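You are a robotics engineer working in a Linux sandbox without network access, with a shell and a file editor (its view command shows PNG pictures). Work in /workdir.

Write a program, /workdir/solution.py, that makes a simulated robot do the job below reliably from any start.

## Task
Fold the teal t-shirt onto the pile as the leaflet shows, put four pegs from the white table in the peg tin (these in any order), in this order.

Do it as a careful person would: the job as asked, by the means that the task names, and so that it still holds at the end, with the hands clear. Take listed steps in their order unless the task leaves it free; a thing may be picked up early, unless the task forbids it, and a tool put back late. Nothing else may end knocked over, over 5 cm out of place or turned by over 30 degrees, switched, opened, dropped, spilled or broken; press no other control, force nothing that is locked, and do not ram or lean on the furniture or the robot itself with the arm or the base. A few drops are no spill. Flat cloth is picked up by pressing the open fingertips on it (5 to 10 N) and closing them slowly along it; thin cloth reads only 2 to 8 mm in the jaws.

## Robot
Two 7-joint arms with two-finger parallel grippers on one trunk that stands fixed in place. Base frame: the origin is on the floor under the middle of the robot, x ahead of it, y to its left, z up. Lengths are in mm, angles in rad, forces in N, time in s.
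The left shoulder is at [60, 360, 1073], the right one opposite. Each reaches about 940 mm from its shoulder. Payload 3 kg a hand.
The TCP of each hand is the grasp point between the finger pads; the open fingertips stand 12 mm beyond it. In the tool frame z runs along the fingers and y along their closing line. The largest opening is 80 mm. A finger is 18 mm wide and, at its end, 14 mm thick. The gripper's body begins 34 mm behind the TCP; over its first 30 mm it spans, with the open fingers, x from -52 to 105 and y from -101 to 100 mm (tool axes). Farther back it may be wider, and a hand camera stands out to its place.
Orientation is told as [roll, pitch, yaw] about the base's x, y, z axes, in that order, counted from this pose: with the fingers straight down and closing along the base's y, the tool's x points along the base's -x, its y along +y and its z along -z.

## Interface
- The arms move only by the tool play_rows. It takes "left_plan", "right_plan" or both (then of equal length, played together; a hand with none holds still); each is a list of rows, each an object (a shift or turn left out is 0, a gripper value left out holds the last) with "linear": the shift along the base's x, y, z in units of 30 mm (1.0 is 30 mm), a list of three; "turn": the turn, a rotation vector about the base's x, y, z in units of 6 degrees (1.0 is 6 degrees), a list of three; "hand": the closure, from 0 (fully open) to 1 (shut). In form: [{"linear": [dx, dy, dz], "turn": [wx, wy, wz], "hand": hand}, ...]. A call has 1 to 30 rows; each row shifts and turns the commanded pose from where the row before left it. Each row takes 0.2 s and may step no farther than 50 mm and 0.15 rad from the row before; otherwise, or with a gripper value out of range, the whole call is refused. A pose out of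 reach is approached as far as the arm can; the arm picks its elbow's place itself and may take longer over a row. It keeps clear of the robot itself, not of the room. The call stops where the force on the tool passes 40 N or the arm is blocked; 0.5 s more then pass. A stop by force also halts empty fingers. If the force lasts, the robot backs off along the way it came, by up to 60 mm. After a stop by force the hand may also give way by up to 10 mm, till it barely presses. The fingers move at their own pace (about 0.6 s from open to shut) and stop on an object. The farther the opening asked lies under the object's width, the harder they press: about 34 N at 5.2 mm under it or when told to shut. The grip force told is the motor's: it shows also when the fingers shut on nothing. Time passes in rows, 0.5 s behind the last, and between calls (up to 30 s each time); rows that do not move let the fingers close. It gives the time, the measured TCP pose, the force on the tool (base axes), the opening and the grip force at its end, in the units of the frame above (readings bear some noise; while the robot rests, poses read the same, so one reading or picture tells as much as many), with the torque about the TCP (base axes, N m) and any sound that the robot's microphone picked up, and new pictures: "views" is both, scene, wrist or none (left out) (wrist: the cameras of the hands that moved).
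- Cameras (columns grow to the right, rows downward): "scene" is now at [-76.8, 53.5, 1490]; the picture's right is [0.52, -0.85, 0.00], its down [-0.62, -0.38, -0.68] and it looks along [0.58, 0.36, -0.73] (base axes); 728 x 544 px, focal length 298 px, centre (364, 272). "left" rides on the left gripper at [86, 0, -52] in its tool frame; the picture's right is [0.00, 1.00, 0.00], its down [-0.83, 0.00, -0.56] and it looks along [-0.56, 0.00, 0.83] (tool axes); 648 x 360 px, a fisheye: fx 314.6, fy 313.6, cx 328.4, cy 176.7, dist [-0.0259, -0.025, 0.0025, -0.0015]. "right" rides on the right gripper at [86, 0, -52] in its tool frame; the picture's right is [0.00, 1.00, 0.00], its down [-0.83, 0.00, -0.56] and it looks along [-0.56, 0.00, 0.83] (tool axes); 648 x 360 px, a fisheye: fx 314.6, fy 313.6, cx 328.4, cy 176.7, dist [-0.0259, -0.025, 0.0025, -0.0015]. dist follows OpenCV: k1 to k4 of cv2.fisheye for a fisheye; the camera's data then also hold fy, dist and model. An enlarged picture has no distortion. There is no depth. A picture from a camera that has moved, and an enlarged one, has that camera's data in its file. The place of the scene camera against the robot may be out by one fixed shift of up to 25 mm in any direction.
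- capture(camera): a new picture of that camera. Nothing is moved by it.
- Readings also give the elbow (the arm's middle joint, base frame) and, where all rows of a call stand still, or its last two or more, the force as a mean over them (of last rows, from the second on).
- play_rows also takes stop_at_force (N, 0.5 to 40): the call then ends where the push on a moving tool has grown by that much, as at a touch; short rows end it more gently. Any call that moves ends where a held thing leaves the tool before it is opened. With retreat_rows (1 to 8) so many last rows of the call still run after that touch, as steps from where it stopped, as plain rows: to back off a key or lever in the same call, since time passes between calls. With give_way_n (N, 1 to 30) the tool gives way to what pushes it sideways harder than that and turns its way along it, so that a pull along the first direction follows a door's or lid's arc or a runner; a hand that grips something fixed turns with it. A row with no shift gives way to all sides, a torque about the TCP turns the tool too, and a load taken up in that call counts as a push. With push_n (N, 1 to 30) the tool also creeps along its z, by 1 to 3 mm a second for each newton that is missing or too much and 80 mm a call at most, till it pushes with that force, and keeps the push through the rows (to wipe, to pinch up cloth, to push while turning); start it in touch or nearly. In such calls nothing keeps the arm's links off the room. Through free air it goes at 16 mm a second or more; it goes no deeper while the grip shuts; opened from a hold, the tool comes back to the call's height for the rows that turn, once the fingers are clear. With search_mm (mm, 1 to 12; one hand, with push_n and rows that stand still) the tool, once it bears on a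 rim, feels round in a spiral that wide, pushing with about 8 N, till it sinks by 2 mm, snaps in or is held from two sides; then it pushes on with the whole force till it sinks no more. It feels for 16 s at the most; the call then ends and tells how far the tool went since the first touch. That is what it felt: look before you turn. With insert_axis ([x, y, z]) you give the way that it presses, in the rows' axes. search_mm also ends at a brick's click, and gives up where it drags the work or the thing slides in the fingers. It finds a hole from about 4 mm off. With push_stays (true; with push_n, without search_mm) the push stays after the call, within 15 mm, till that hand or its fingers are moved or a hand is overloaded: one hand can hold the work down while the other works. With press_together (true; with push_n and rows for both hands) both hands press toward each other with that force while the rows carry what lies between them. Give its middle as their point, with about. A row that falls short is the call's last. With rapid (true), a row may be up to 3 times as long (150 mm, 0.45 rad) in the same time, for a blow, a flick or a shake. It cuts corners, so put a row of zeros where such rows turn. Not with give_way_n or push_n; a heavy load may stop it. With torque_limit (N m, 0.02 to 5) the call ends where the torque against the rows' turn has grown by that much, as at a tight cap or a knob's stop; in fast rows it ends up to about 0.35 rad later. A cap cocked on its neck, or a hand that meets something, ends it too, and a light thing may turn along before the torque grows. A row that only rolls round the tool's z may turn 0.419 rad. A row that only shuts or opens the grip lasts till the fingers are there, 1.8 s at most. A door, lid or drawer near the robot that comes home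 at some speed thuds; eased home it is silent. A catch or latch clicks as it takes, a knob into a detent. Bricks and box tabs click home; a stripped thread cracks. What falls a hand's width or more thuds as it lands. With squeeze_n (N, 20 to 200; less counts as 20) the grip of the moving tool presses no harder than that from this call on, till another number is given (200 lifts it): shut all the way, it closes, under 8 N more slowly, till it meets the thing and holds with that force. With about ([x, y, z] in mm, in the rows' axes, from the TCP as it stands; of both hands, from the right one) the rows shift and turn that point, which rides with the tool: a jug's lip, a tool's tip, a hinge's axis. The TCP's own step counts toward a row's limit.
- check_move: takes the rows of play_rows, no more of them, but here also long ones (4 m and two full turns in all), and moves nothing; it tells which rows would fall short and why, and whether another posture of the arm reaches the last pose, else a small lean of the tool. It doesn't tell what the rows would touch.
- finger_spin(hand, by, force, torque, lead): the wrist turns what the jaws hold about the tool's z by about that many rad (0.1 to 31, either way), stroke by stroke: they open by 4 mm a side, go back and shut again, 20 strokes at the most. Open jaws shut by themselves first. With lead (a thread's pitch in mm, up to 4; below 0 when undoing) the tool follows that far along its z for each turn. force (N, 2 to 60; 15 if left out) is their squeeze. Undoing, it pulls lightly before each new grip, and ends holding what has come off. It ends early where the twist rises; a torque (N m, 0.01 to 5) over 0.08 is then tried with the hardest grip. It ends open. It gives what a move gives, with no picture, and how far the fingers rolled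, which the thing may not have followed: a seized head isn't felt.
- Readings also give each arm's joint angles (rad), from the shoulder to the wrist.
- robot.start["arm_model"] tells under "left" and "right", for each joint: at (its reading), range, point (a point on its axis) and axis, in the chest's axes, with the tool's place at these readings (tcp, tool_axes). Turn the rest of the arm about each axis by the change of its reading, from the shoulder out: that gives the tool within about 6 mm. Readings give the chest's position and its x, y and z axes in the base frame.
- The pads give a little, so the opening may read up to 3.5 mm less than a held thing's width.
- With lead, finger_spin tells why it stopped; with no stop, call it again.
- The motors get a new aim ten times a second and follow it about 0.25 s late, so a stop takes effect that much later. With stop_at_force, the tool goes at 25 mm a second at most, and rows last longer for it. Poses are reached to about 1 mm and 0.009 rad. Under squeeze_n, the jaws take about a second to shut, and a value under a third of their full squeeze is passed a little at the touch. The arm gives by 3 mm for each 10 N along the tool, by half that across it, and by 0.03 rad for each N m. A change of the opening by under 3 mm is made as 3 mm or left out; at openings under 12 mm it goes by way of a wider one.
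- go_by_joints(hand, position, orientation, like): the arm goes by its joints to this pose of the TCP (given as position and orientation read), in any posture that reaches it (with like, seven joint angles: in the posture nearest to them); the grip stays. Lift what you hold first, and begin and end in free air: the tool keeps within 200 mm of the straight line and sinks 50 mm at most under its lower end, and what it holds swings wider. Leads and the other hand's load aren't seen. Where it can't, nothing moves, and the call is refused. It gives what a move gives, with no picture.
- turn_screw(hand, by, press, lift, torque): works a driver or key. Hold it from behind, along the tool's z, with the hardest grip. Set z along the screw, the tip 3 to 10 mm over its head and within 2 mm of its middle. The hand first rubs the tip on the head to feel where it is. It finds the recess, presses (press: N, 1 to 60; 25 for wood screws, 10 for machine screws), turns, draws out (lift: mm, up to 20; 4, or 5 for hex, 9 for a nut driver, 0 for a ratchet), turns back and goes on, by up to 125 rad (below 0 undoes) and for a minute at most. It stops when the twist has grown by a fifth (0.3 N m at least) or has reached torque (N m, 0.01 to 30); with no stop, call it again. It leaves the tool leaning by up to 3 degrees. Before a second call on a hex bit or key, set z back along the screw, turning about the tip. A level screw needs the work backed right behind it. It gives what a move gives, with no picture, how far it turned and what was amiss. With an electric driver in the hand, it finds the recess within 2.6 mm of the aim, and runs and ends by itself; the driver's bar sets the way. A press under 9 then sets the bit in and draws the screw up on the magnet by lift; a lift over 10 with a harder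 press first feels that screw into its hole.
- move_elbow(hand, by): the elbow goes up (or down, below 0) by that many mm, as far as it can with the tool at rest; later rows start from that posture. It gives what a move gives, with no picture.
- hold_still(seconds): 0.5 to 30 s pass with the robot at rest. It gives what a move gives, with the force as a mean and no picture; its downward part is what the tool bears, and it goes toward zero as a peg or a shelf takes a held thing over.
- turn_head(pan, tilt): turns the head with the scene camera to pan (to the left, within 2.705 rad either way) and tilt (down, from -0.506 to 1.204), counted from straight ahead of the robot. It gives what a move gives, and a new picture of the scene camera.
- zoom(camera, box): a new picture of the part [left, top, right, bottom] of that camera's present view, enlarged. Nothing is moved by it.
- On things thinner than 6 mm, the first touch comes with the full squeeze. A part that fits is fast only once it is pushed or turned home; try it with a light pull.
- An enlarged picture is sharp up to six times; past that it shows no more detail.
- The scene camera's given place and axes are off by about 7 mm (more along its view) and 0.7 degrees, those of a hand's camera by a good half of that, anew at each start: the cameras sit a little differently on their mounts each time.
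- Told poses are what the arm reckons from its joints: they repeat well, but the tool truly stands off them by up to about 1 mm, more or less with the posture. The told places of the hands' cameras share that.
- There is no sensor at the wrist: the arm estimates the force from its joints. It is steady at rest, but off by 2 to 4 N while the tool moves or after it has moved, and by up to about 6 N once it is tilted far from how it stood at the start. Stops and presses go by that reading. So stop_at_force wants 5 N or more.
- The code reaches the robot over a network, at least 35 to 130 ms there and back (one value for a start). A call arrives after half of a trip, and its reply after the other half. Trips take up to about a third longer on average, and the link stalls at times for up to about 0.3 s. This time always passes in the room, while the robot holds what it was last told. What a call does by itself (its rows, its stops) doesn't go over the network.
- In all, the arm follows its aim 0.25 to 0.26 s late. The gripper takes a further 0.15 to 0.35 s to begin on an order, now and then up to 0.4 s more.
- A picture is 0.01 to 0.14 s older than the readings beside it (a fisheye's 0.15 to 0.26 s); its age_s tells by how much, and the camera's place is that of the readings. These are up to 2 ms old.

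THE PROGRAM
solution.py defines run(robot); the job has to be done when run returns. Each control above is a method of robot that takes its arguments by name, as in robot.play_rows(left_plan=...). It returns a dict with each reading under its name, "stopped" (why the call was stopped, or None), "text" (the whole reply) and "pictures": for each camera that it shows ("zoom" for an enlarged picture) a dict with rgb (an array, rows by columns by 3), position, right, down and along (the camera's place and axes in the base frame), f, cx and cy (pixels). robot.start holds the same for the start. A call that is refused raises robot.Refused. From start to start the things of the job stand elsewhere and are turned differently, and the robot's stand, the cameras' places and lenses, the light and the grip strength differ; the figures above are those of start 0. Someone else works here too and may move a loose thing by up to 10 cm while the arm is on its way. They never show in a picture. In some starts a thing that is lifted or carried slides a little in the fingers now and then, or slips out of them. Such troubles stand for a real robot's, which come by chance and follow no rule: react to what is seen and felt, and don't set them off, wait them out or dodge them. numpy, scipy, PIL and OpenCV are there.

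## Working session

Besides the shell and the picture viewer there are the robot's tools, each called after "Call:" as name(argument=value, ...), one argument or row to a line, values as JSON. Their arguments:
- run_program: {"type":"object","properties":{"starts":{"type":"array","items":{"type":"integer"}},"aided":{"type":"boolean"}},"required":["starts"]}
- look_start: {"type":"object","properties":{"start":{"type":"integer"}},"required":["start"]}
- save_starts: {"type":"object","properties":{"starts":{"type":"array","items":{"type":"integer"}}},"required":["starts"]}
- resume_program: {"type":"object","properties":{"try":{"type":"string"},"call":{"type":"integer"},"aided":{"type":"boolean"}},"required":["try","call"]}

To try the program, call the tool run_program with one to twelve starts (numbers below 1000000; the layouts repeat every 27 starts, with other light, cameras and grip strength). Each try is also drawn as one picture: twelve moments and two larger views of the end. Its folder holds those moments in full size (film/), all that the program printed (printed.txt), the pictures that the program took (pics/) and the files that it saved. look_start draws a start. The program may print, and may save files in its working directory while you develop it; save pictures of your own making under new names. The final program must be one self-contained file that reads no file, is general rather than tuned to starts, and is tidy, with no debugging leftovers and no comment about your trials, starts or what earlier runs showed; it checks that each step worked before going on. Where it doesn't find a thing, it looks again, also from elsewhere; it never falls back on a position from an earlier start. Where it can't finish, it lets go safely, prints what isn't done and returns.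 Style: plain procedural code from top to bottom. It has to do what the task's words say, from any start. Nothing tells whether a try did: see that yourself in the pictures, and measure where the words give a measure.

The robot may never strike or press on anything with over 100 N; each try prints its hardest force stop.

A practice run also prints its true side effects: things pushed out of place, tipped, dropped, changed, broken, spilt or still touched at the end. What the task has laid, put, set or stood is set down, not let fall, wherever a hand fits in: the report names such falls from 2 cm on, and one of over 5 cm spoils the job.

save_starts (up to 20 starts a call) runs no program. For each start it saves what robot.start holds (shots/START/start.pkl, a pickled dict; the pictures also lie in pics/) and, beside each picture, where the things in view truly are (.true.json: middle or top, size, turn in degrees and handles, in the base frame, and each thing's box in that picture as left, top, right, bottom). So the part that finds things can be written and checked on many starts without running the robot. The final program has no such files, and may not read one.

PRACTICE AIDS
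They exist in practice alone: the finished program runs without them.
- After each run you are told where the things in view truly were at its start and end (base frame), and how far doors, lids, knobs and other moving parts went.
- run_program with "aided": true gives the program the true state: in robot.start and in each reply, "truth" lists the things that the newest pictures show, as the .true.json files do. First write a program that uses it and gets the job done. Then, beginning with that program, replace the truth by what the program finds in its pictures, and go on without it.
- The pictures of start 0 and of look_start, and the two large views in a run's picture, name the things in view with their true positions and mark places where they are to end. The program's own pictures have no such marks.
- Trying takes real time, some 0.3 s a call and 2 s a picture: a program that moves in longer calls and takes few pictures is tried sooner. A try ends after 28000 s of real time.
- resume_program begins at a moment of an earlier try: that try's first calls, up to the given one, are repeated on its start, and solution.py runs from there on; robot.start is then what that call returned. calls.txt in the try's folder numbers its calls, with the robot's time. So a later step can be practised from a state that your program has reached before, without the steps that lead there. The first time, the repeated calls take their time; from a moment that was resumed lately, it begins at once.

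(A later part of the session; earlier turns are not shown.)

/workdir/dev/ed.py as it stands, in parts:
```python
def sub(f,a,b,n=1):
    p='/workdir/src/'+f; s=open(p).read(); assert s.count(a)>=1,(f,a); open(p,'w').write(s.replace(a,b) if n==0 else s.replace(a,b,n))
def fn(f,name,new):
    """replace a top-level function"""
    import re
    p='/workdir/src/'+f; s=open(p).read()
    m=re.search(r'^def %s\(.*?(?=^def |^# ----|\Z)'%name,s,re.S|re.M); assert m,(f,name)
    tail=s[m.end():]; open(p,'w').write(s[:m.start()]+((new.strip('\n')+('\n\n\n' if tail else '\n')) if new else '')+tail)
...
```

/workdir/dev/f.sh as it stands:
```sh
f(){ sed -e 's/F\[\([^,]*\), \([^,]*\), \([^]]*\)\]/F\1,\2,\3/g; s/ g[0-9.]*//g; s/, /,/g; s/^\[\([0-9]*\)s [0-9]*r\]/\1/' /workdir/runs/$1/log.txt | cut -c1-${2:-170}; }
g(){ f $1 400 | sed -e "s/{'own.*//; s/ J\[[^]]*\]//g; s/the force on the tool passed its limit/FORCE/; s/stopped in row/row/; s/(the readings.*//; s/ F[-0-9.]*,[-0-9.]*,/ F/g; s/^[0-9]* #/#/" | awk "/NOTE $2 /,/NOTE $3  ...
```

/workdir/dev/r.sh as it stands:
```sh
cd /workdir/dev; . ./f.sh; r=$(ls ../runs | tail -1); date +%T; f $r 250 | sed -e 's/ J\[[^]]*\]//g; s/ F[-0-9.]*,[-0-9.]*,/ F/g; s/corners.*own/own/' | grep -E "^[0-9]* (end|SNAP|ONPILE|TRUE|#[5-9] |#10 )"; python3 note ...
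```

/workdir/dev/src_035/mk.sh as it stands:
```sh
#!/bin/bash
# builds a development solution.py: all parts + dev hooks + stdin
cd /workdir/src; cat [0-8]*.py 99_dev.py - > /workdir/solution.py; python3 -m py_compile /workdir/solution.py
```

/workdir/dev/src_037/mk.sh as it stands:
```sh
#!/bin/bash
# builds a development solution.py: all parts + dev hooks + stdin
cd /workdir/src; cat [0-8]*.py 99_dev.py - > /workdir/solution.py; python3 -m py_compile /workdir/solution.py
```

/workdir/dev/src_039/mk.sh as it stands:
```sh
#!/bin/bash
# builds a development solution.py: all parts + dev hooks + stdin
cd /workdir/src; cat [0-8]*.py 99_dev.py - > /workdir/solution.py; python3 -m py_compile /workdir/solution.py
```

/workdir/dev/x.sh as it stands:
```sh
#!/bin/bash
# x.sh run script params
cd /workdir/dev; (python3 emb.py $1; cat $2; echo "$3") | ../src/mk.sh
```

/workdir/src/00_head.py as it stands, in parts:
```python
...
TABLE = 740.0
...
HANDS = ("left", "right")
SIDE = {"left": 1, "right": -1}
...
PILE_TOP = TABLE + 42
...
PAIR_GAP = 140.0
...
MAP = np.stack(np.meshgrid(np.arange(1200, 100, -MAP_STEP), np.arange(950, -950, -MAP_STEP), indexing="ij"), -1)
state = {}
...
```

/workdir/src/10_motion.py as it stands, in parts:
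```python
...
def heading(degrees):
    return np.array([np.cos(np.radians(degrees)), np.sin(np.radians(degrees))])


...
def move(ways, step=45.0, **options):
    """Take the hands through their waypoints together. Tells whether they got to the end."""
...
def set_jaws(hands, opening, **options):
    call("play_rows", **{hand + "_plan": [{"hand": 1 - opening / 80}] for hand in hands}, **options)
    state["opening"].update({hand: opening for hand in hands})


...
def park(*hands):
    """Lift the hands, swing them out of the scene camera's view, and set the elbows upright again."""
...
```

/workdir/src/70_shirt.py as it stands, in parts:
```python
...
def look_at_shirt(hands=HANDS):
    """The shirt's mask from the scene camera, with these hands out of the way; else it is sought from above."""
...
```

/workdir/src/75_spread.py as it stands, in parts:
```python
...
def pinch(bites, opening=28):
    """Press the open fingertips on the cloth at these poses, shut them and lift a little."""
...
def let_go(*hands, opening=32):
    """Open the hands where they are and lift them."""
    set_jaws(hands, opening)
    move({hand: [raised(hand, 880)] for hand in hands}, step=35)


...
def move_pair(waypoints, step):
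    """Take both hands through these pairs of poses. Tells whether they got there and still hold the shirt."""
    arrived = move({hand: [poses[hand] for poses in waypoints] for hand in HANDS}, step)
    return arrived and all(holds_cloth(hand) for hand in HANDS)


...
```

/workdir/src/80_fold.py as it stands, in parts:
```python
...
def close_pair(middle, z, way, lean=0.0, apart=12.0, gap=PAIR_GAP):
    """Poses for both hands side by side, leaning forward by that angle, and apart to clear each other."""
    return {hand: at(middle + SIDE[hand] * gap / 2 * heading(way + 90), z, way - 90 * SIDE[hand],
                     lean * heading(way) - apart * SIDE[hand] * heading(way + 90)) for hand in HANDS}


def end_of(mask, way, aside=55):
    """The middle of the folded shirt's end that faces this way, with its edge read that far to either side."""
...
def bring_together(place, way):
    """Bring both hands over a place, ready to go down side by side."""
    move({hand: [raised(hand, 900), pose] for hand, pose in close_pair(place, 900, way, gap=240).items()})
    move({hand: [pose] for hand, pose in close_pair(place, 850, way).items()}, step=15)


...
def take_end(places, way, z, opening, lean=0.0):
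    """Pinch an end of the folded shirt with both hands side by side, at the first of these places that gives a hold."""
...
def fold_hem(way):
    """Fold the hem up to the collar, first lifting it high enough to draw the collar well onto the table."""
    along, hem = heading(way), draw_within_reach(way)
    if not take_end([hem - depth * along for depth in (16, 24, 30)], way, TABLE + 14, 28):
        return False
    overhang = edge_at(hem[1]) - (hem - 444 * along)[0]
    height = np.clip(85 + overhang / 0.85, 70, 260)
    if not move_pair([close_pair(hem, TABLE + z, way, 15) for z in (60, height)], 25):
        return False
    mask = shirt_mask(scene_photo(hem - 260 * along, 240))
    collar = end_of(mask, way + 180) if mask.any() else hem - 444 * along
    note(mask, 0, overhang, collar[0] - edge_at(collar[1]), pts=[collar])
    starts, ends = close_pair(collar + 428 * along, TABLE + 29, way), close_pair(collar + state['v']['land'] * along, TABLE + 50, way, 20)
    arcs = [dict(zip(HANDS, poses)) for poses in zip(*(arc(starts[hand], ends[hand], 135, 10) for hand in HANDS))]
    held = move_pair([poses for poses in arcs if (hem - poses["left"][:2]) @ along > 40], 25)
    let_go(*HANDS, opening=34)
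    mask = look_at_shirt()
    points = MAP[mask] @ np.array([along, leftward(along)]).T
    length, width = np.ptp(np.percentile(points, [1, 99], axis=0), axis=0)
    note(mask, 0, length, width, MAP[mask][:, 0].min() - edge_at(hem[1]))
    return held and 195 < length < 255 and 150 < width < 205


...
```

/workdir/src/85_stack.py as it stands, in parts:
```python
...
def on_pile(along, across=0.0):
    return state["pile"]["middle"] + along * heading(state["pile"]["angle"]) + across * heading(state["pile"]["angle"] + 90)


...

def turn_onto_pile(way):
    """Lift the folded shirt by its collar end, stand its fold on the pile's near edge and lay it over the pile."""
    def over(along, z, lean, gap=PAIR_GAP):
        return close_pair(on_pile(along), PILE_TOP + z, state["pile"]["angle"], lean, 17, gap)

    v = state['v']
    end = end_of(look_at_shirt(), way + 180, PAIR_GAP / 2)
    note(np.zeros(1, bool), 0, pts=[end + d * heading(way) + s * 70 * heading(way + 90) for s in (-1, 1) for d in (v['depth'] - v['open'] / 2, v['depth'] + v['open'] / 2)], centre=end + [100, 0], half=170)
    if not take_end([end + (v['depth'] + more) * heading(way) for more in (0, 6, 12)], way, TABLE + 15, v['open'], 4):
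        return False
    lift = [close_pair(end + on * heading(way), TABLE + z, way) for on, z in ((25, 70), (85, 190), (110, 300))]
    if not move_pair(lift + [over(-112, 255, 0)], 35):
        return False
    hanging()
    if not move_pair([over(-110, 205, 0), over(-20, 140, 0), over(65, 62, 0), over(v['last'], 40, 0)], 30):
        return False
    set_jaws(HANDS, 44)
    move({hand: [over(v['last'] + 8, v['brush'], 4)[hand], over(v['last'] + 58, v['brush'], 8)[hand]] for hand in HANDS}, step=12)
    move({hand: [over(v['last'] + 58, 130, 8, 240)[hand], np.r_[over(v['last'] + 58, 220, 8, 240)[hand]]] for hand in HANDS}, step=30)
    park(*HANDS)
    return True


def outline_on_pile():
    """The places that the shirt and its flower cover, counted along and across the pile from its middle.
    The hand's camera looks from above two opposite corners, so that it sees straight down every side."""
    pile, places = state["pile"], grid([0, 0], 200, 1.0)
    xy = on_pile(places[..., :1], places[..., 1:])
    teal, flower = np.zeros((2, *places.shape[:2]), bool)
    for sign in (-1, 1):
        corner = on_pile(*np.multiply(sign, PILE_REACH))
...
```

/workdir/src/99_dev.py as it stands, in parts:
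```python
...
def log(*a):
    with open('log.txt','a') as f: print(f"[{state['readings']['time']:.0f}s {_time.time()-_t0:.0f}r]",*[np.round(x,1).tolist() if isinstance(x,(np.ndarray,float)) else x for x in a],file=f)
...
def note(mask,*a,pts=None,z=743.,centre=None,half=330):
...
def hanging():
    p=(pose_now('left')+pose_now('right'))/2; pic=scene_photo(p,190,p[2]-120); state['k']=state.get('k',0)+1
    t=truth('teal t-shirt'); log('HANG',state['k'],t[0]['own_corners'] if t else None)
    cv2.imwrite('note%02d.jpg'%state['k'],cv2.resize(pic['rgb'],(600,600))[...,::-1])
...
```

```bash
cd /workdir/src; cat 75_spread.py; ls ../runs | tail -8
```

```text
# ---------------------------------------------------------------- taking hold of cloth

def holds_cloth(hand):
    return state["opening"][hand] == 0 and 0.8 < reading(hand, "opening") < 12


def pinch(bites, opening=28):
    """Press the open fingertips on the cloth at these poses, shut them and lift a little."""
    def above(height, jaws=np.nan):
        return {hand: [np.r_[pose[:2], pose[2] + height, pose[3:6], jaws]] for hand, pose in bites.items()}

    bites = {hand: with_reach(hand, pose) for hand, pose in bites.items()}
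    move({hand: above(70, opening)[hand] + above(32)[hand] for hand in bites})
    if move(above(0), step=6, stop_at_force=25):
        set_jaws(bites, 0, squeeze_n=200)
    move(above(15), step=15)
    return all(holds_cloth(hand) for hand in bites)


def let_go(*hands, opening=32):
    """Open the hands where they are and lift them."""
    set_jaws(hands, opening)
    move({hand: [raised(hand, 880)] for hand in hands}, step=35)


def take_corner(hand, corner, outward, yaw, inset=9, window=90):
    """Find a corner of the shirt again with the hand's camera, and pinch it that far inside its edge."""
    if not reaches(hand, corner):
        yaw = bearing(corner - SHOULDER[hand])
    yaw = easy_yaw(hand, corner, yaw, 360)
    for again in range(3):
        move({hand: [raised(hand, 880), at(corner, 880, yaw, opening=28)]})
        corner = best_bite(hand, shirt_mask(photo(hand)), corner, outward, yaw, window, (11 + 4 * again, inset + 2 * again))
        if corner is None:
            return False
        if pinch({hand: at(corner, TABLE + TIP - min(again, 1), yaw)}, max(inset, 11) + 13 + 3 * again):
            return True
        let_go(hand)
    return False


def take_pair(corners, inset):
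    """Pinch two corners, each given with its outward direction: the left one with the left hand."""
    corners = dict(zip(HANDS, sorted(corners, key=lambda corner: -corner[0][1])))
    for hand, other in (HANDS, HANDS[::-1]):
        corner, outward = corners[hand]
        if not reaches(hand, corner - 15 * outward, 15):
            if take_corner(other, corner, outward, bearing(-outward)):
                goal = state["hem"] + [-220, 120 * SIDE[hand]]
                move({other: [raised(other, 800), at(goal, 800), at(goal, 775)]}, step=30)
            return False
    first, second = sorted(HANDS, key=lambda hand: corners[hand][0][0])
    return take_in_turn(first, corners[first], second, corners[second], inset)


def take_in_turn(first, near, second, far, inset):
    """Pinch the nearer corner, draw it aside if it is in the other arm's way, and pinch the farther one."""
    line = near[0] - far[0]
    if not take_corner(first, *near, bearing(-line), inset):
        return False
    aside = 90 * SIDE[first] + np.clip(wrap(bearing(line) - 90 * SIDE[first]), -55, 55)
    if abs(wrap(aside - bearing(line))) > 3:
        place = far[0] + (np.linalg.norm(line) - 30) * heading(aside)
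        move({first: [at(place, TABLE + 45, easy_yaw(first, place, aside + 180, 360))]}, step=25)
    return take_corner(second, *far, aside, inset) and holds_cloth(first)


# ---------------------------------------------------------------- spreading the shirt

def choose_work_place():
    """Find where the spread shirt's hem can lie: clear of the other things, and within reach of both hands.
    Only on a far table is it put where the hands have to lean to reach it."""
    things = within(MAP, state["tin"], TIN) | within(MAP, state["pile"], PILE, 8)
    state["clear"] = gap_to(things | (gap_to(state["leaflet"]) < 28))
    options = [(edge_at(y) + depth, y) for depth in range(200, 451, 5) for y in range(-200, 201, 10)]
    options = np.array([place for place in options if both_reach(np.add(place, [-22, 0]), 60)
                        or not on_table(place, 390) and edge_at(0) > 455 and both_reach(np.add(place, [-12, 0]), 10, 40)])
    if abs(bearing(state["inward"])) > 12 or not len(options):
        raise GiveUp("no part of the table is within reach of both hands")
    room = on_map(state["clear"], options[:, None] - SHIRT).min(1)
    score = 3 * np.minimum(room, 18) + 0.2 * np.minimum(room, 45) + 0.3 * options[:, 0] - 0.04 * np.abs(options[:, 1])
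    state["hem"] = options[np.argmax(score)]


def work_area():
    return (np.abs(MAP[..., 1] - state["hem"][1]) < 330) & (MAP[..., 0] < state["hem"][0] + 100)


def pair(x, z, width, way=90.0, y=None):
    """The two hands' poses on a line through the work place, the left hand toward that direction."""
    middle = np.array([x, state["hem"][1] if y is None else y])
    return {hand: at(middle + SIDE[hand] * width / 2 * heading(way), z, way - 90 - 90 * SIDE[hand]) for hand in HANDS}


def move_pair(waypoints, step):
    """Take both hands through these pairs of poses. Tells whether they got there and still hold the shirt."""
    arrived = move({hand: [poses[hand] for poses in waypoints] for hand in HANDS}, step)
    return arrived and all(holds_cloth(hand) for hand in HANDS)


def trail(hand):
    """Lift the shirt clear of the table by one hand, and lay it out in a line toward that hand's side."""
    side, y = SIDE[hand], state["hem"][1]
    lanes = edge_at(y) + np.arange(150, 40, -10)
    line = np.stack([np.zeros(12), np.linspace(y - 260, y + 260, 12)], -1)
    x = max(lanes, key=lambda lane: min(90, on_map(state["clear"], line + [lane, 0]).min()))
    start = pose_now(hand)
    move({hand: [raised(hand, 1000), at((start[:2] + [x, y]) / 2, 1300, -90 * side)]}, step=40)
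    other = HANDS[hand == "left"]
    if holds_cloth(hand):
        move({hand: [at([x, y + 330 * side], 1300)]}, step=35)
        clear_pegs(work_area(), [other])
        move({hand: [at([x, y - 230 * side], 1300), at([x, y + 270 * side], 815)]}, step=35)
    return holds_cloth(hand)


def take_ends(mask):
    """Get two ends of a crumpled shirt: a tip of it, and then the tip that trails farthest behind that one."""
    points = MAP[mask]
    hand = "left" if reaches("left", points.mean(0)) else "right"
    other = HANDS[hand == "left"]
    outward = heading((160 - 55 * (len(state["steps"]) - 1)) * SIDE[hand])
    tip = best_bite(hand, mask, points.mean(0), outward, bearing(-outward), 300, (11, 16))
    if tip is None or not take_corner(hand, tip, outward, bearing(-outward), 16) or not trail(hand):
        return False
    points = MAP[look_at_shirt([other]) & on_table(MAP) & in_reach(other, MAP, 280, 860)]
    if not len(points):
        return False
    offsets = points - pose_now(hand)[:2]
    farthest = np.argmax(np.linalg.norm(offsets, axis=1))
    outward = unit(offsets[farthest])
    return take_corner(other, points[farthest], outward, bearing(-outward), 16) and holds_cloth(hand)


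def hang(z, widest):
    """Lift the shirt by both hands and draw it taut between them. Gives their distance, or None if it is lost."""
    width = min(distance(pose_now("left"), pose_now("right")) - 10, widest)
    x = edge_at(state["hem"][1]) + 120
    if not move_pair([{hand: raised(hand, 800) for hand in HANDS}, pair(x + 40, 950, width), pair(x, z, width)], 35):
        return None
    slack = reading("right", "ft_force")[1] - reading("left", "ft_force")[1]
    while width < widest:
        width = min(width + 20, widest)
        if not move_pair([pair(x, z, width)], 10):
            return None
        if reading("right", "ft_force")[1] - reading("left", "ft_force")[1] > slack + 8:
            return width - 15
    return width


def lay(length, width):
    """Draw the hanging shirt over the table's edge, so that it comes to lie flat, and let it go."""
    edge, (x, y) = edge_at(state["hem"][1]), state["hem"]
    last = width
    while last > 290 and on_map(state["clear"], [[x, y + last / 2], [x, y - last / 2]]).min() < 25:
        last -= 10
    top = TABLE + length
    held = move_pair([pair(edge - 35, top + 10, width), pair(edge - 40, top - 140, width), pair(edge + 15, top - 190, width),
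                      pair(edge + 0.38 * (x - edge), (top + TABLE) / 2 - 35, width), pair(x - 140, 870, width),
                      pair(x - 25, 800, last), pair(x - 15, 780, last)], 25)
    if held:
        let_go(*HANDS)
    return held


def swap_hands(width):
    """Lay the hem down pointing away from the robot and take it again the other way round."""
    edge = edge_at(state["hem"][1])
    length = min(width, 775 - edge - 45)
    x = min(edge + 200, 775 - length / 2)
    y = next(y for y in np.arange(state["hem"][1] + 150, -400, -10) if reaches("right", [x + length / 2, y], 18))
    if not move_pair([pair(x, 1250, length, 140, y - 300), pair(x, 900, length, 160, y - 130), pair(x, 775, length, 180, y)], 30):
        return False
    near, far = (pose_now(hand)[:2] + [0, 15] for hand in HANDS)
    let_go(*HANDS)
    park(*HANDS)
    return take_in_turn("right", (near, heading(135)), "left", (far, heading(45)), HEM_BITE)


def spread_by_hem():
    """With both hem corners in the hands, lay the shirt face down with its collar toward the robot."""
    width = hang(1200, 315)
    if width and flower_shows(*(pose_now("left")[:3] + pose_now("right")[:3]) / 2):
        width = hang(1200, 315) if swap_hands(width) else None
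    return bool(width) and lay(450, width)


def put_down():
    """Lower whatever the hands still hold onto the work place and let it go."""
    for hand in HANDS:
        if holds_cloth(hand) and "hem" in state:
            place = [edge_at(state["hem"][1]) + 180, state["hem"][1] + 150 * SIDE[hand]]
            move({hand: [at(place, max(pose_now(hand)[2], 820)), at(place, 820)]}, step=35)
        if state["opening"][hand] == 0:
            let_go(hand)
        park(hand)


def spread():
    """Take the next step toward an open shirt, but no step three times running.
    Tells whether the shirt has been laid out by its hem."""
    mask, steps = look_at_shirt(), state["steps"]
    hem = straight_hem(mask) if steps[-2:] != ["hem"] * 2 else None
    tips = free_tips(mask) if not hem and steps[-2:] != ["tips"] * 2 else None
    steps.append("hem" if hem else "tips" if tips else "ends")
    note(mask, 0, steps[-1], pts=[c[0] + [i, j] for c in hem or tips or [] for i in (-3, 0, 3) for j in (-3, 0, 3)])
    if hem:
        if take_pair(hem, HEM_BITE) and spread_by_hem():
            return True
    elif take_pair(tips, 9) if tips else take_ends(mask):
        width = hang(1100, 520)
        if width:
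            lay(335, width)
    put_down()
    return False
040_start25
040_start26
040_start3
040_start6
040_start7
041_start7
042_start7
043_start7
```

```bash
cd /workdir/dev; ./x.sh 040_start7 /tmp/x1.py 'WAY=1.0; DEPTH=23; Z=15; OPEN=54; SHIFT=0; LEAN=5; PATH=[(-150,155,0),(-100,135,0),(-20,95,0),(55,42,-12)]; ROPEN=40; OUT=[(75,70,-12)]'; tail -3 ../solution.py
```

```text
    move({hand: [over(OUT[-1][0], 130, 0, 240)[hand], over(OUT[-1][0], 220, 0, 240)[hand]] for hand in HANDS}, step=30)
    park(*HANDS); misfit_on_pile()
WAY=1.0; DEPTH=23; Z=15; OPEN=54; SHIFT=0; LEAN=5; PATH=[(-150,155,0),(-100,135,0),(-20,95,0),(55,42,-12)]; ROPEN=40; OUT=[(75,70,-12)]
```

Call:
resume_program(
  try="040_start7",
  call=235,
  aided=true,
)

```text
start 7: the program ran to its end; ended at 428 s after 34 calls; force stops 0; side effects: child pile was pushed out of place; picture: runs/044_start7/film.png
truly, at the start (base frame, mm): teal t-shirt middle [654.0, 48.0, 763.0], its own corners (two of the hem, then the upper outer ends) [[625.0, 46.0, 751.0], [614.0, 27.0, 741.0], [695.0, -8.0, 741.0], [570.0, 109.0, 741.0]], the middle of its top edge [706.0, 84.0, 742.0], 22% lying open; peg middle [539.0, 265.0, 748.0], turned 53.0 degrees; peg tin inside top [826.0, 376.0, 744.0], turned 29.0 degrees; peg middle [510.0, -486.0, 748.0], turned -9.0 degrees; peg middle [642.0, 470.0, 748.0], turned -162.0 degrees; peg middle [450.0, -228.0, 748.0], turned 154.0 degrees; folded yellow t-shirt middle [665.0, -319.0, 771.0], turned -76.0 degrees; folded red t-shirt middle [667.0, -321.0, 750.0], turned -78.0 degrees; leaflet middle [963.0, -13.0, 873.0], turned -82.0 degrees
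truly, at the end (base frame, mm): teal t-shirt middle [580.0, -318.0, 793.0], its own corners (two of the hem, then the upper outer ends) [[676.0, -266.0, 794.0], [696.0, -308.0, 797.0], [580.0, -292.0, 802.0], [602.0, -355.0, 790.0]], the middle of its top edge [672.0, -299.0, 789.0], 27% lying open; peg middle [501.0, 450.0, 748.0], turned 12.0 degrees; peg tin inside top [826.0, 376.0, 744.0], turned 29.0 degrees; peg middle [510.0, 370.0, 748.0], turned -179.0 degrees; peg middle [486.0, 539.0, 748.0], turned -158.0 degrees; peg middle [642.0, 470.0, 748.0], turned -162.0 degrees
```

```bash
cd /workdir; bash dev/r.sh
```

```text
22:16:15
378 end [433.1,-13.5] {'left': np.float64(4.139010032123814),'right': np.float64(-6.407822868970708)}
384 #5 l [455,57,850,-89,0,-12] F-0.7 o79.5 r [457,-83,849,91,0,12] F0.8 o79.8 
385 #6 l [459,58,785,-89,5,-12] F-0.6 o53.6 r [451,-84,786,91,5,12] F-0.8 o53.8 
387 #7 l [460,57,758,-89,6,-12] F6.8 o53.6 r [452,-83,758,91,5,12] F6.1 o53.8 
389 #8 l [460,56,760,-89,6,-12] F10.3 o8.0 r [453,-82,760,91,5,13] F10.6 o8.2 
390 #9 l [458,57,765,-89,5,-12] F1.2 o7.7 r [449,-84,766,90,4,12] F0.2 o7.4 
391 #10 l [468,57,810,-89,0,-12] F0.1 o7.5 r [471,-83,808,91,0,12] F-1.4 o7.4 
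391 SNAP 1 lift own [[-12,365,19],[-34,308,13],[34,347,-29],[15,284,-26]] neck [[-24,324,12]] 53.0
396 SNAP 2 hang own [[-141,30,248],[-144,-30,243],[-131,27,182],[-115,-36,180]] neck [[-142,-11,242]] 279.0
398 SNAP 3 (-150,155,0) own [[-166,30,147],[-168,-30,143],[-155,27,82],[-139,-37,80]] neck [[-165,-12,142]] 179.0
399 SNAP 4 (-100,135,0) own [[-115,29,128],[-119,-30,122],[-117,28,64],[-97,-36,58]] neck [[-116,-11,121]] 159.0
400 SNAP 5 (-20,95,0) own [[-35,30,88],[-39,-31,83],[-55,29,43],[-46,-37,30]] neck [[-36,-11,82]] 120.0
402 SNAP 6 (55,42,-12) own [[39,29,40],[33,-29,35],[7,30,20],[7,-37,7]] neck [[37,-11,34]] 66.0
403 SNAP 7 open own [[46,22,33],[44,-22,27],[7,30,20],[7,-37,8]] neck [[43,-8,21]] 61.0
428 TRUE 8 own [[106,23,794],[111,-23,797],[7,30,802],[7,-37,790]] neck [[91,-7,789]] 820.0 yellow [] []
```

View /tmp/t.png

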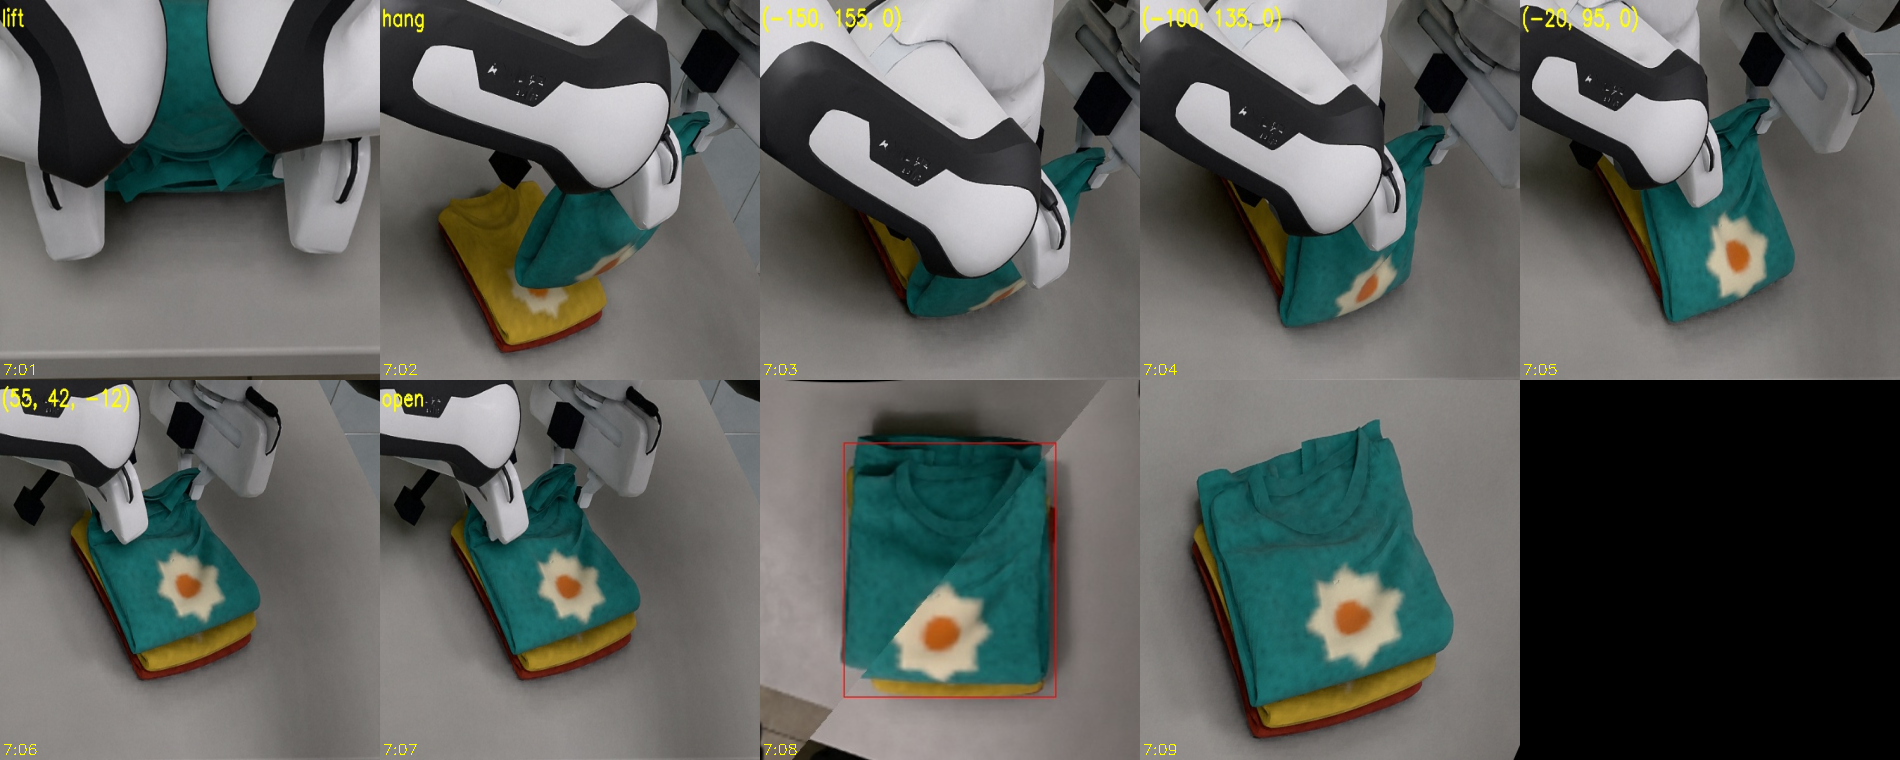

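```bash
cd /workdir/dev; cat ed.py f.sh; grep ONPILE ../runs/044_start7/log.txt; cat > /tmp/e.py <<'EOF'
from ed import *
fn('85_stack.py','turn_onto_pile','''def turn_onto_pile(way):
    """Lift the folded shirt by its collar end and draw it over the pile's near edge, so that it lies there collar up."""
    def on_table_at(along, z, lean=0):
        return {hand: close_pair(end + (along + edges[hand]) * heading(way), TABLE + z, way, lean)[hand] for hand in HANDS}

    def over_pile(along, z, lean=0, gap=PAIR_GAP):
        return {hand: close_pair(on_pile(along - edges[hand] + np.mean([*edges.values()])), PILE_TOP + z,
                                 state["pile"]["angle"], lean, 17, gap)[hand] for hand in HANDS}

    v = state['v']
    mask = look_at_shirt()
    end = end_of(mask, way + 180, PAIR_GAP / 2)
    points = (MAP[mask] - end) @ np.array([heading(way), heading(way + 90)]).T
    edges = {hand: max(-15, points[np.abs(points[:, 1] - 75 * SIDE[hand]) < 3, 0].min(initial=12)) for hand in HANDS}
    log('edges', edges, 'length', points[:, 0].max())
    note(np.zeros(1, bool), 0, pts=[end + (edges[h] + d) * heading(way) + SIDE[h] * 70 * heading(way + 90) for h in HANDS for d in (23 - 27, 23 + 27)], centre=end + [100, 0], half=170)
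    if not take_end([on_table_at(depth, 15, 5) for depth in (23, 27, 31)], way, 54):
        return False
    lift = [on_table_at(along, z) for along, z in ((35, 70), (85, 190), (110, 300))]
    if not move_pair(lift + [over_pile(-150, 255)], 35):
        return False
    hanging()
    if not move_pair([over_pile(-150, 155), over_pile(-100, 135), over_pile(-20, 95), over_pile(v['last'], 42, -12)], 30):
        return False
    set_jaws(HANDS, 40)
    move({hand: [pose] for hand, pose in over_pile(v['last'] + 20, 70, -12).items()}, step=12)
    move({hand: [over_pile(v['last'] + 20, z, 0, 240)[hand] for z in (130, 220)] for hand in HANDS}, step=30)
    park(*HANDS)
    return True
''')
fn('80_fold.py','take_end','''def take_end(bites, way, opening):
    """Pinch an end of the folded shirt with both hands side by side, in the first of these pairs of poses that gives a hold."""
    for poses in bites:
        bring_together((poses["left"][:2] + poses["right"][:2]) / 2, way)
        if pinch(poses, opening):
            return True
        let_go(*HANDS, opening=opening)
    return False
''')
sub('80_fold.py','take_end([hem - depth * along for depth in (16, 24, 30)], way, TABLE + 14, 28)','take_end([close_pair(hem - depth * along, TABLE + 14, way) for depth in (16, 24, 30)], way, 28)')
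EOF
python3 /tmp/e.py; python3 notes.py '040_start6,040_start20' 200 '0,20' 10
```

```text
def sub(f,a,b,n=1):
    p='/workdir/src/'+f; s=open(p).read(); assert s.count(a)>=1,(f,a); open(p,'w').write(s.replace(a,b) if n==0 else s.replace(a,b,n))
def fn(f,name,new):
    """replace a top-level function"""
    import re
    p='/workdir/src/'+f; s=open(p).read()
    m=re.search(r'^def %s\(.*?(?=^def |^# ----|\Z)'%name,s,re.S|re.M); assert m,(f,name)
    tail=s[m.end():]; open(p,'w').write(s[:m.start()]+((new.strip('\n')+('\n\n\n' if tail else '\n')) if new else '')+tail)
def add(f,new):
    p='/workdir/src/'+f; s=open(p).read().rstrip('\n'); open(p,'w').write(s+'\n\n\n'+new.strip('\n')+'\n')
f(){ sed -e 's/F\[\([^,]*\), \([^,]*\), \([^]]*\)\]/F\1,\2,\3/g; s/ g[0-9.]*//g; s/, /,/g; s/^\[\([0-9]*\)s [0-9]*r\]/\1/' /workdir/runs/$1/log.txt | cut -c1-${2:-170}; }
g(){ f $1 400 | sed -e "s/{'own.*//; s/ J\[[^]]*\]//g; s/the force on the tool passed its limit/FORCE/; s/stopped in row/row/; s/(the readings.*//; s/ F[-0-9.]*,[-0-9.]*,/ F/g; s/^[0-9]* #/#/" | awk "/NOTE $2 /,/NOTE $3 /" | grep -v '\[3[89][0-9],-\?[56][09][0-9],1[01]' | cut -c1-${4:-130}; }Traceback (most recent call last):
  File "/tmp/e.py", line 1, in <module>
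    from ed import *
ModuleNotFoundError: No module named 'ed'
```

View /tmp/t.png

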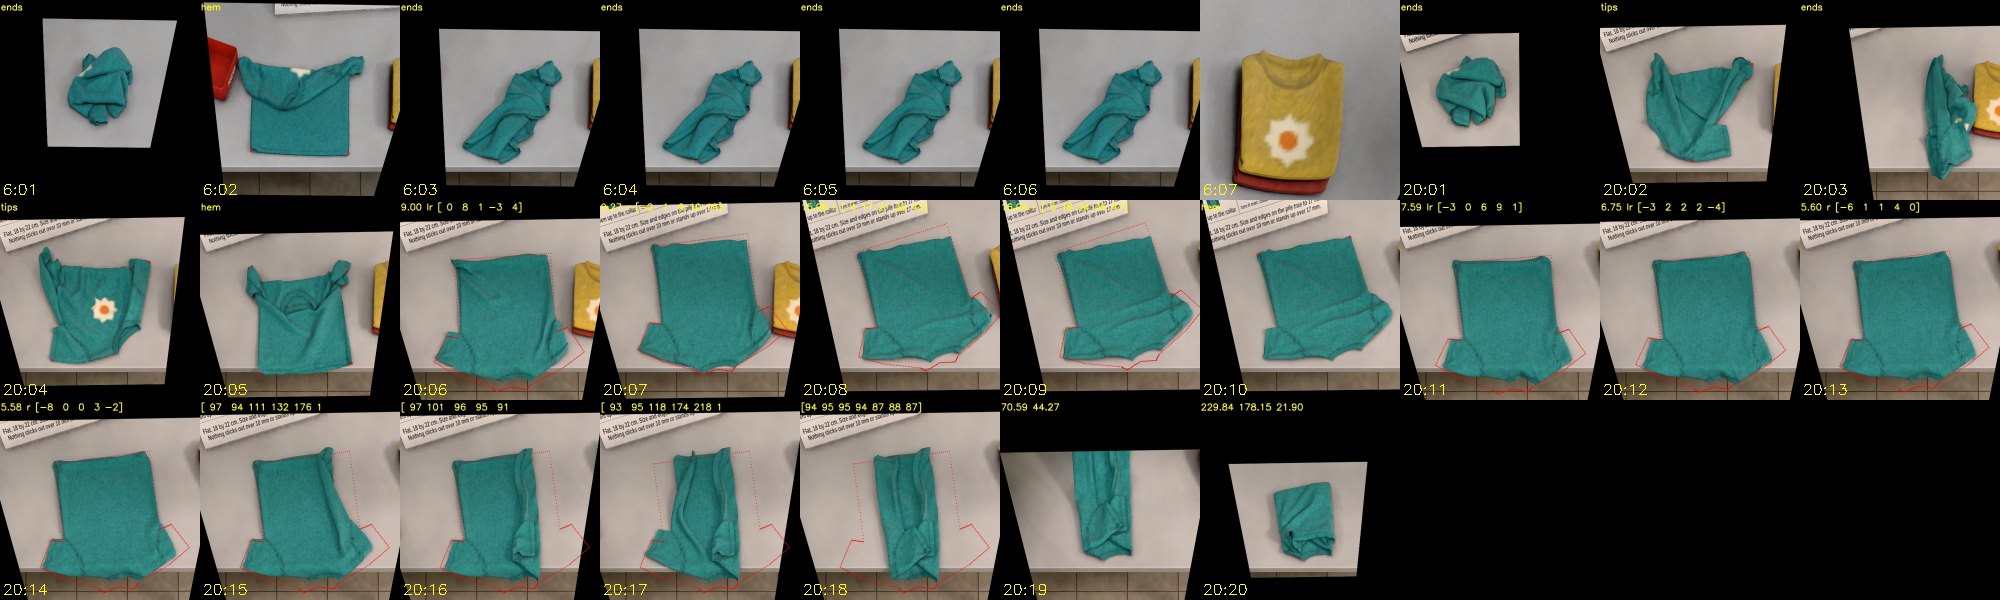

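```bash
cd /workdir/dev; PYTHONPATH=. python3 /tmp/e.py; . ./f.sh; g 040_start6 2 5 200 | head -50; grep AFTER ../runs/040_start6/log.txt ../runs/040_start20/log.txt; cat ../src/20_vision.py
```

```text
165 NOTE 2 0 hem 
#116 r [521,-259,880,88,0,0] F0.5 o28.3 
#118 r [518,-246,785,88,0,0] F-0.2 o24.2 
#119 r [519,-246,754,88,0,0] F6.8 o24.2 
#120 r [520,-246,755,88,0,0] F7.9 o2.3 
#121 r [516,-247,763,88,0,0] F0.3 o2.3 
#122 l [529,61,881,-92,0,0] F0.1 o27.6 
#124 l [531,53,784,-92,0,0] F1.3 o23.7 
#125 l [533,54,754,-92,0,0] F5.5 o23.7 
#126 l [533,54,755,-92,0,0] F5.1 o2.3 
#127 l [531,55,763,-92,0,0] F-1.0 o2.3 
#128 l [599,46,1200,-90,0,0] F0.4 o2.3 r [600,-246,1200,90,0,0] F-0.8 o2.3 
#129 l [599,55,1200,-90,0,0] F-1.2 o2.3 r [599,-256,1201,90,0,0] F-1.8 o2.3 
#130 l [599,58,1200,-90,0,0] F-1.9 o2.3 r [599,-257,1200,90,0,0] F-1.0 o2.3 
#132 l [524,33,800,-4,0,0] F-0.2 o2.1 r [774,28,791,177,9,5] F1.5 o2.3  left hand out of reach,approarow 29 (row 29: the arm would meet the other arm; short by 11.0 mm and 0.017 rad)
#133 l [531,33,801,-4,0,0] F-2.2 o2.1  left hand out of reach,approarow 1 (row 1: the arm would meet the other arm; short by 27.0 mm and 0.0 rad)
#134 l [531,34,801,-4,0,0] F-2.2 o32.2 
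#135 l [531,33,857,-4,0,0] F0.4 o32.2  left hand out of reach,approarow 3 (row 3: the arm would meet the other arm; short by 23.0 mm and 0.0 rad)
#136 l [531,33,857,-4,0,0] F0.4 o32.2  left hand out of reach,approarow 1 (row 1: the arm would meet the other arm; short by 43.0 mm and 0.0 rad)
#138 r [658,-250,820,177,0,0] F-1.1 o2.3 
#139 r [659,-250,820,177,0,0] F-1.0 o32.2 
#140 r [659,-251,880,177,0,0] F0.4 o32.2 
222 NOTE 3 0 ends 
#148 l [738,-134,880,-36,11,-8] F-0.3 o28.1 
234 NOTE 4 0 ends 
#156 l [743,-144,881,-37,13,-10] F0.2 o28.1 
245 NOTE 5 0 ends 
../runs/040_start6/log.txt:[270s 954r] AFTER shirt_onto_pile hem [819.0, -100.0] edge [479.0, 0.0] home [699.4, -478.1] -3.0 pile [699.4, -478.1] -3.0
../runs/040_start6/log.txt:[270s 955r] AFTER pegs_into_tin hem [819.0, -100.0] edge [479.0, 0.0] home [699.4, -478.1] -3.0 pile [699.4, -478.1] -3.0
../runs/040_start20/log.txt:[856s 2871r] AFTER shirt_onto_pile hem [727.1, 50.0] edge [382.5, 0.0] home [588.9, -275.4] -4.0 pile [605.2, -264.1] 3.0
../runs/040_start20/log.txt:[856s 2872r] AFTER pegs_into_tin hem [727.1, 50.0] edge [382.5, 0.0] home [588.9, -275.4] -4.0 pile [605.2, -264.1] 3.0

# ---------------------------------------------------------------- pictures

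def corrected(picture):
    """A picture's camera place and axes, with the error found for its mount taken out."""
    error = state["mounts"][picture["camera"]]
    axes = np.array([picture["right"], picture["down"], picture["along"]]).T
    return picture["position"] + axes @ error[:3], axes @ Rotation.from_rotvec(error[3:] / 1000).as_matrix()


def project(picture, points):
    """The pixels at which a picture shows these points."""
    place, axes = corrected(picture)
    x, y, z = np.moveaxis((np.asarray(points, float) - place) @ axes, -1, 0)
    if picture.get("model") == "fisheye":
        radius = np.hypot(x, y) + 1e-9
        angle = np.arctan2(radius, z)
        scale = angle * np.polyval([*picture["dist"][::-1], 1], angle ** 2) / radius
    else:
        scale = 1 / np.maximum(z, 1.0)
    return np.stack([picture["cx"] + picture["f"] * scale * x,
                     picture["cy"] + picture.get("fy", picture["f"]) * scale * y], -1) - 0.5


def photo(camera, box=None):
    """A new picture, or the enlarged part of one."""
    if box is None:
        picture = call("capture", camera=camera)["pictures"][camera]
    else:
        picture = call("zoom", camera=camera, box=[int(v) for v in box])["pictures"]["zoom"]
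    return dict(picture, camera=camera)


def scene_photo(centre, half, z=TABLE):
    """The scene camera's enlarged picture of a square on the table."""
    corners = [[centre[0] + i * half, centre[1] + j * half, z] for i in (-1, 1) for j in (-1, 1)]
    pixels = project(state["overview"], corners)
    height, width = state["overview"]["rgb"].shape[:2]
    return photo("scene", [*np.maximum(pixels.min(0), 0), *np.minimum(pixels.max(0), [width, height])])


def viewpoint(xy, z, yaw):
    """The pose that puts a hand's camera at a place, with a view from straight below it on toward the yaw."""
    pose = at(xy, z, yaw, -12 * heading(yaw))
    pose[:3] -= turn_of(pose).apply(WRIST_CAMERA)
    return pose


def views_from_above():
    """Pictures of the table from the hands' cameras, for what the scene camera does not show."""
    pictures = []
    for y in (220, 560):
        move({hand: [raised(hand, 1100), viewpoint([edge_at(y * SIDE[hand]) + 60, y * SIDE[hand]], 1200, 0)] for hand in HANDS})
        pictures += [photo(hand) for hand in HANDS]
    park(*HANDS)
    return pictures


def grid(centre, half, step):
    """The x and y of a square map seen from above, with the robot at the bottom."""
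    offsets = np.arange(half, -half - step / 2, -step)
    return np.stack(np.meshgrid(centre[0] + offsets, centre[1] + offsets, indexing="ij"), -1)


def lifted(xy, z):
    xy = np.asarray(xy, float)
    return np.concatenate([xy, np.broadcast_to(z, xy.shape[:-1])[..., None]], -1)


def top_view(picture, xy, z):
    """The picture's colours at these places of a level plane; black where it does not show them."""
    pixels = project(picture, lifted(xy, z)).astype(np.float32)
    return cv2.remap(picture["rgb"], pixels[..., 0], pixels[..., 1], cv2.INTER_LINEAR)
```

```bash
cd /workdir/dev; . ./f.sh; for s in 20 10; do echo == $s; f 040_start$s 260 | grep -B3 -A1 -E "passed its limit" | sed -e "s/{'own.*//" | cut -c1-220; done; sed -n 28,60p ../src/70_shirt.py
```

```text
== 20
493 NOTE 10 0 hem 
498 #303 l [751,189,879,-79,0,0] F2.7,-0.1,0.0 o27.7 
500 #305 l [753,186,784,-79,0,0] F2.9,-0.4,-0.1 o23.8 
502 #306 l [752,186,766,-80,1,0] F2.2,-1.5,-1.0 o23.8 stopped in row 5 (left hand): the force on the tool passed its limit at 40 N (the readings are from after the 
502 #307 l [752,186,767,-80,0,0] F1.2,-0.8,-1.5 o23.8 
== 10
469 #269 r [395,-429,820,2,16,1] F0.1,-0.8,1.5 o80.1 
472 #270 r [395,-429,757,2,17,1] F1.2,-1.4,2.3 o80.1 
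477 #271 r [601,-383,758,-4,20,-1] F-0.9,-1.6,2.1 o80.1 
478 #272 r [591,-383,754,-4,20,-1] F1.2,-1.3,0.9 o80.1 stopped in row 2 (right hand): the force on the tool passed its limit at 40 N (the readings are from after the
480 #273 r [559,-418,931,-3,17,-1] F-0.2,0.2,0.3 o80.1 J[-0.5,0.4,0.5,2.0,2.8,-0.6,-2.9]  right hand out of reach,approrow 6 (row 6: joint 5,6 at its end (1 is at the shoulder); short by 32.0 mm and 0.035 rad)


def laid(shape, points):
    """Where points of the shirt's pattern lie for a shape: [x, y, collar's direction]."""
    return shape[:2] + (np.asarray(points, float) - [225, 0]) @ [heading(shape[2]), heading(shape[2] + 90)]


def fit_flat(mask):
    """The flat shape with its collar toward the robot that holds the mask, and the share of it that is bare."""
    middle = MAP[mask].mean(0)
    xy = grid(middle, 330, 2)
    seen, top = on_map(mask, xy), on_table(xy, -10)

    def misfit(shape):
        corners = ((xy[0, 0] - laid(shape, SHIRT))[:, ::-1] * 8).astype(np.int32)
        pattern = cv2.fillPoly(np.zeros(seen.shape, np.uint8), [corners], 1, shift=4) > 0
        return np.sum(top * ((pattern & ~seen) + 2 * (seen & ~pattern))) / np.count_nonzero(pattern)

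    start = np.r_[middle, 180]
    fit = minimize(misfit, start, method="Nelder-Mead", options={"initial_simplex": start + np.eye(4, 3) * 8})
    return fit.x, fit.fun


def straight_hem(mask):
    """The corners, each with its outward direction, of the nearest square end that is as wide as the hem."""
    outline = max(cv2.findContours(opened(mask, 3).astype(np.uint8), cv2.RETR_EXTERNAL, cv2.CHAIN_APPROX_NONE)[0], key=len)
    columns, rows = cv2.approxPolyDP(outline, 6 / MAP_STEP, True)[:, 0].T
    inside = [(along, depth) for along in range(-125, 126, 25) for depth in (18, 50, 90)]
    outside = [(along, -26) for along in range(-150, 151, 25)] + [(along, depth) for along in (-185, 185) for depth in (0, 45, 90)]
    found = []
    for a in MAP[rows, columns]:
        for b in MAP[rows, columns]:
            axes = np.array([unit(b - a), leftward(unit(b - a))])
```

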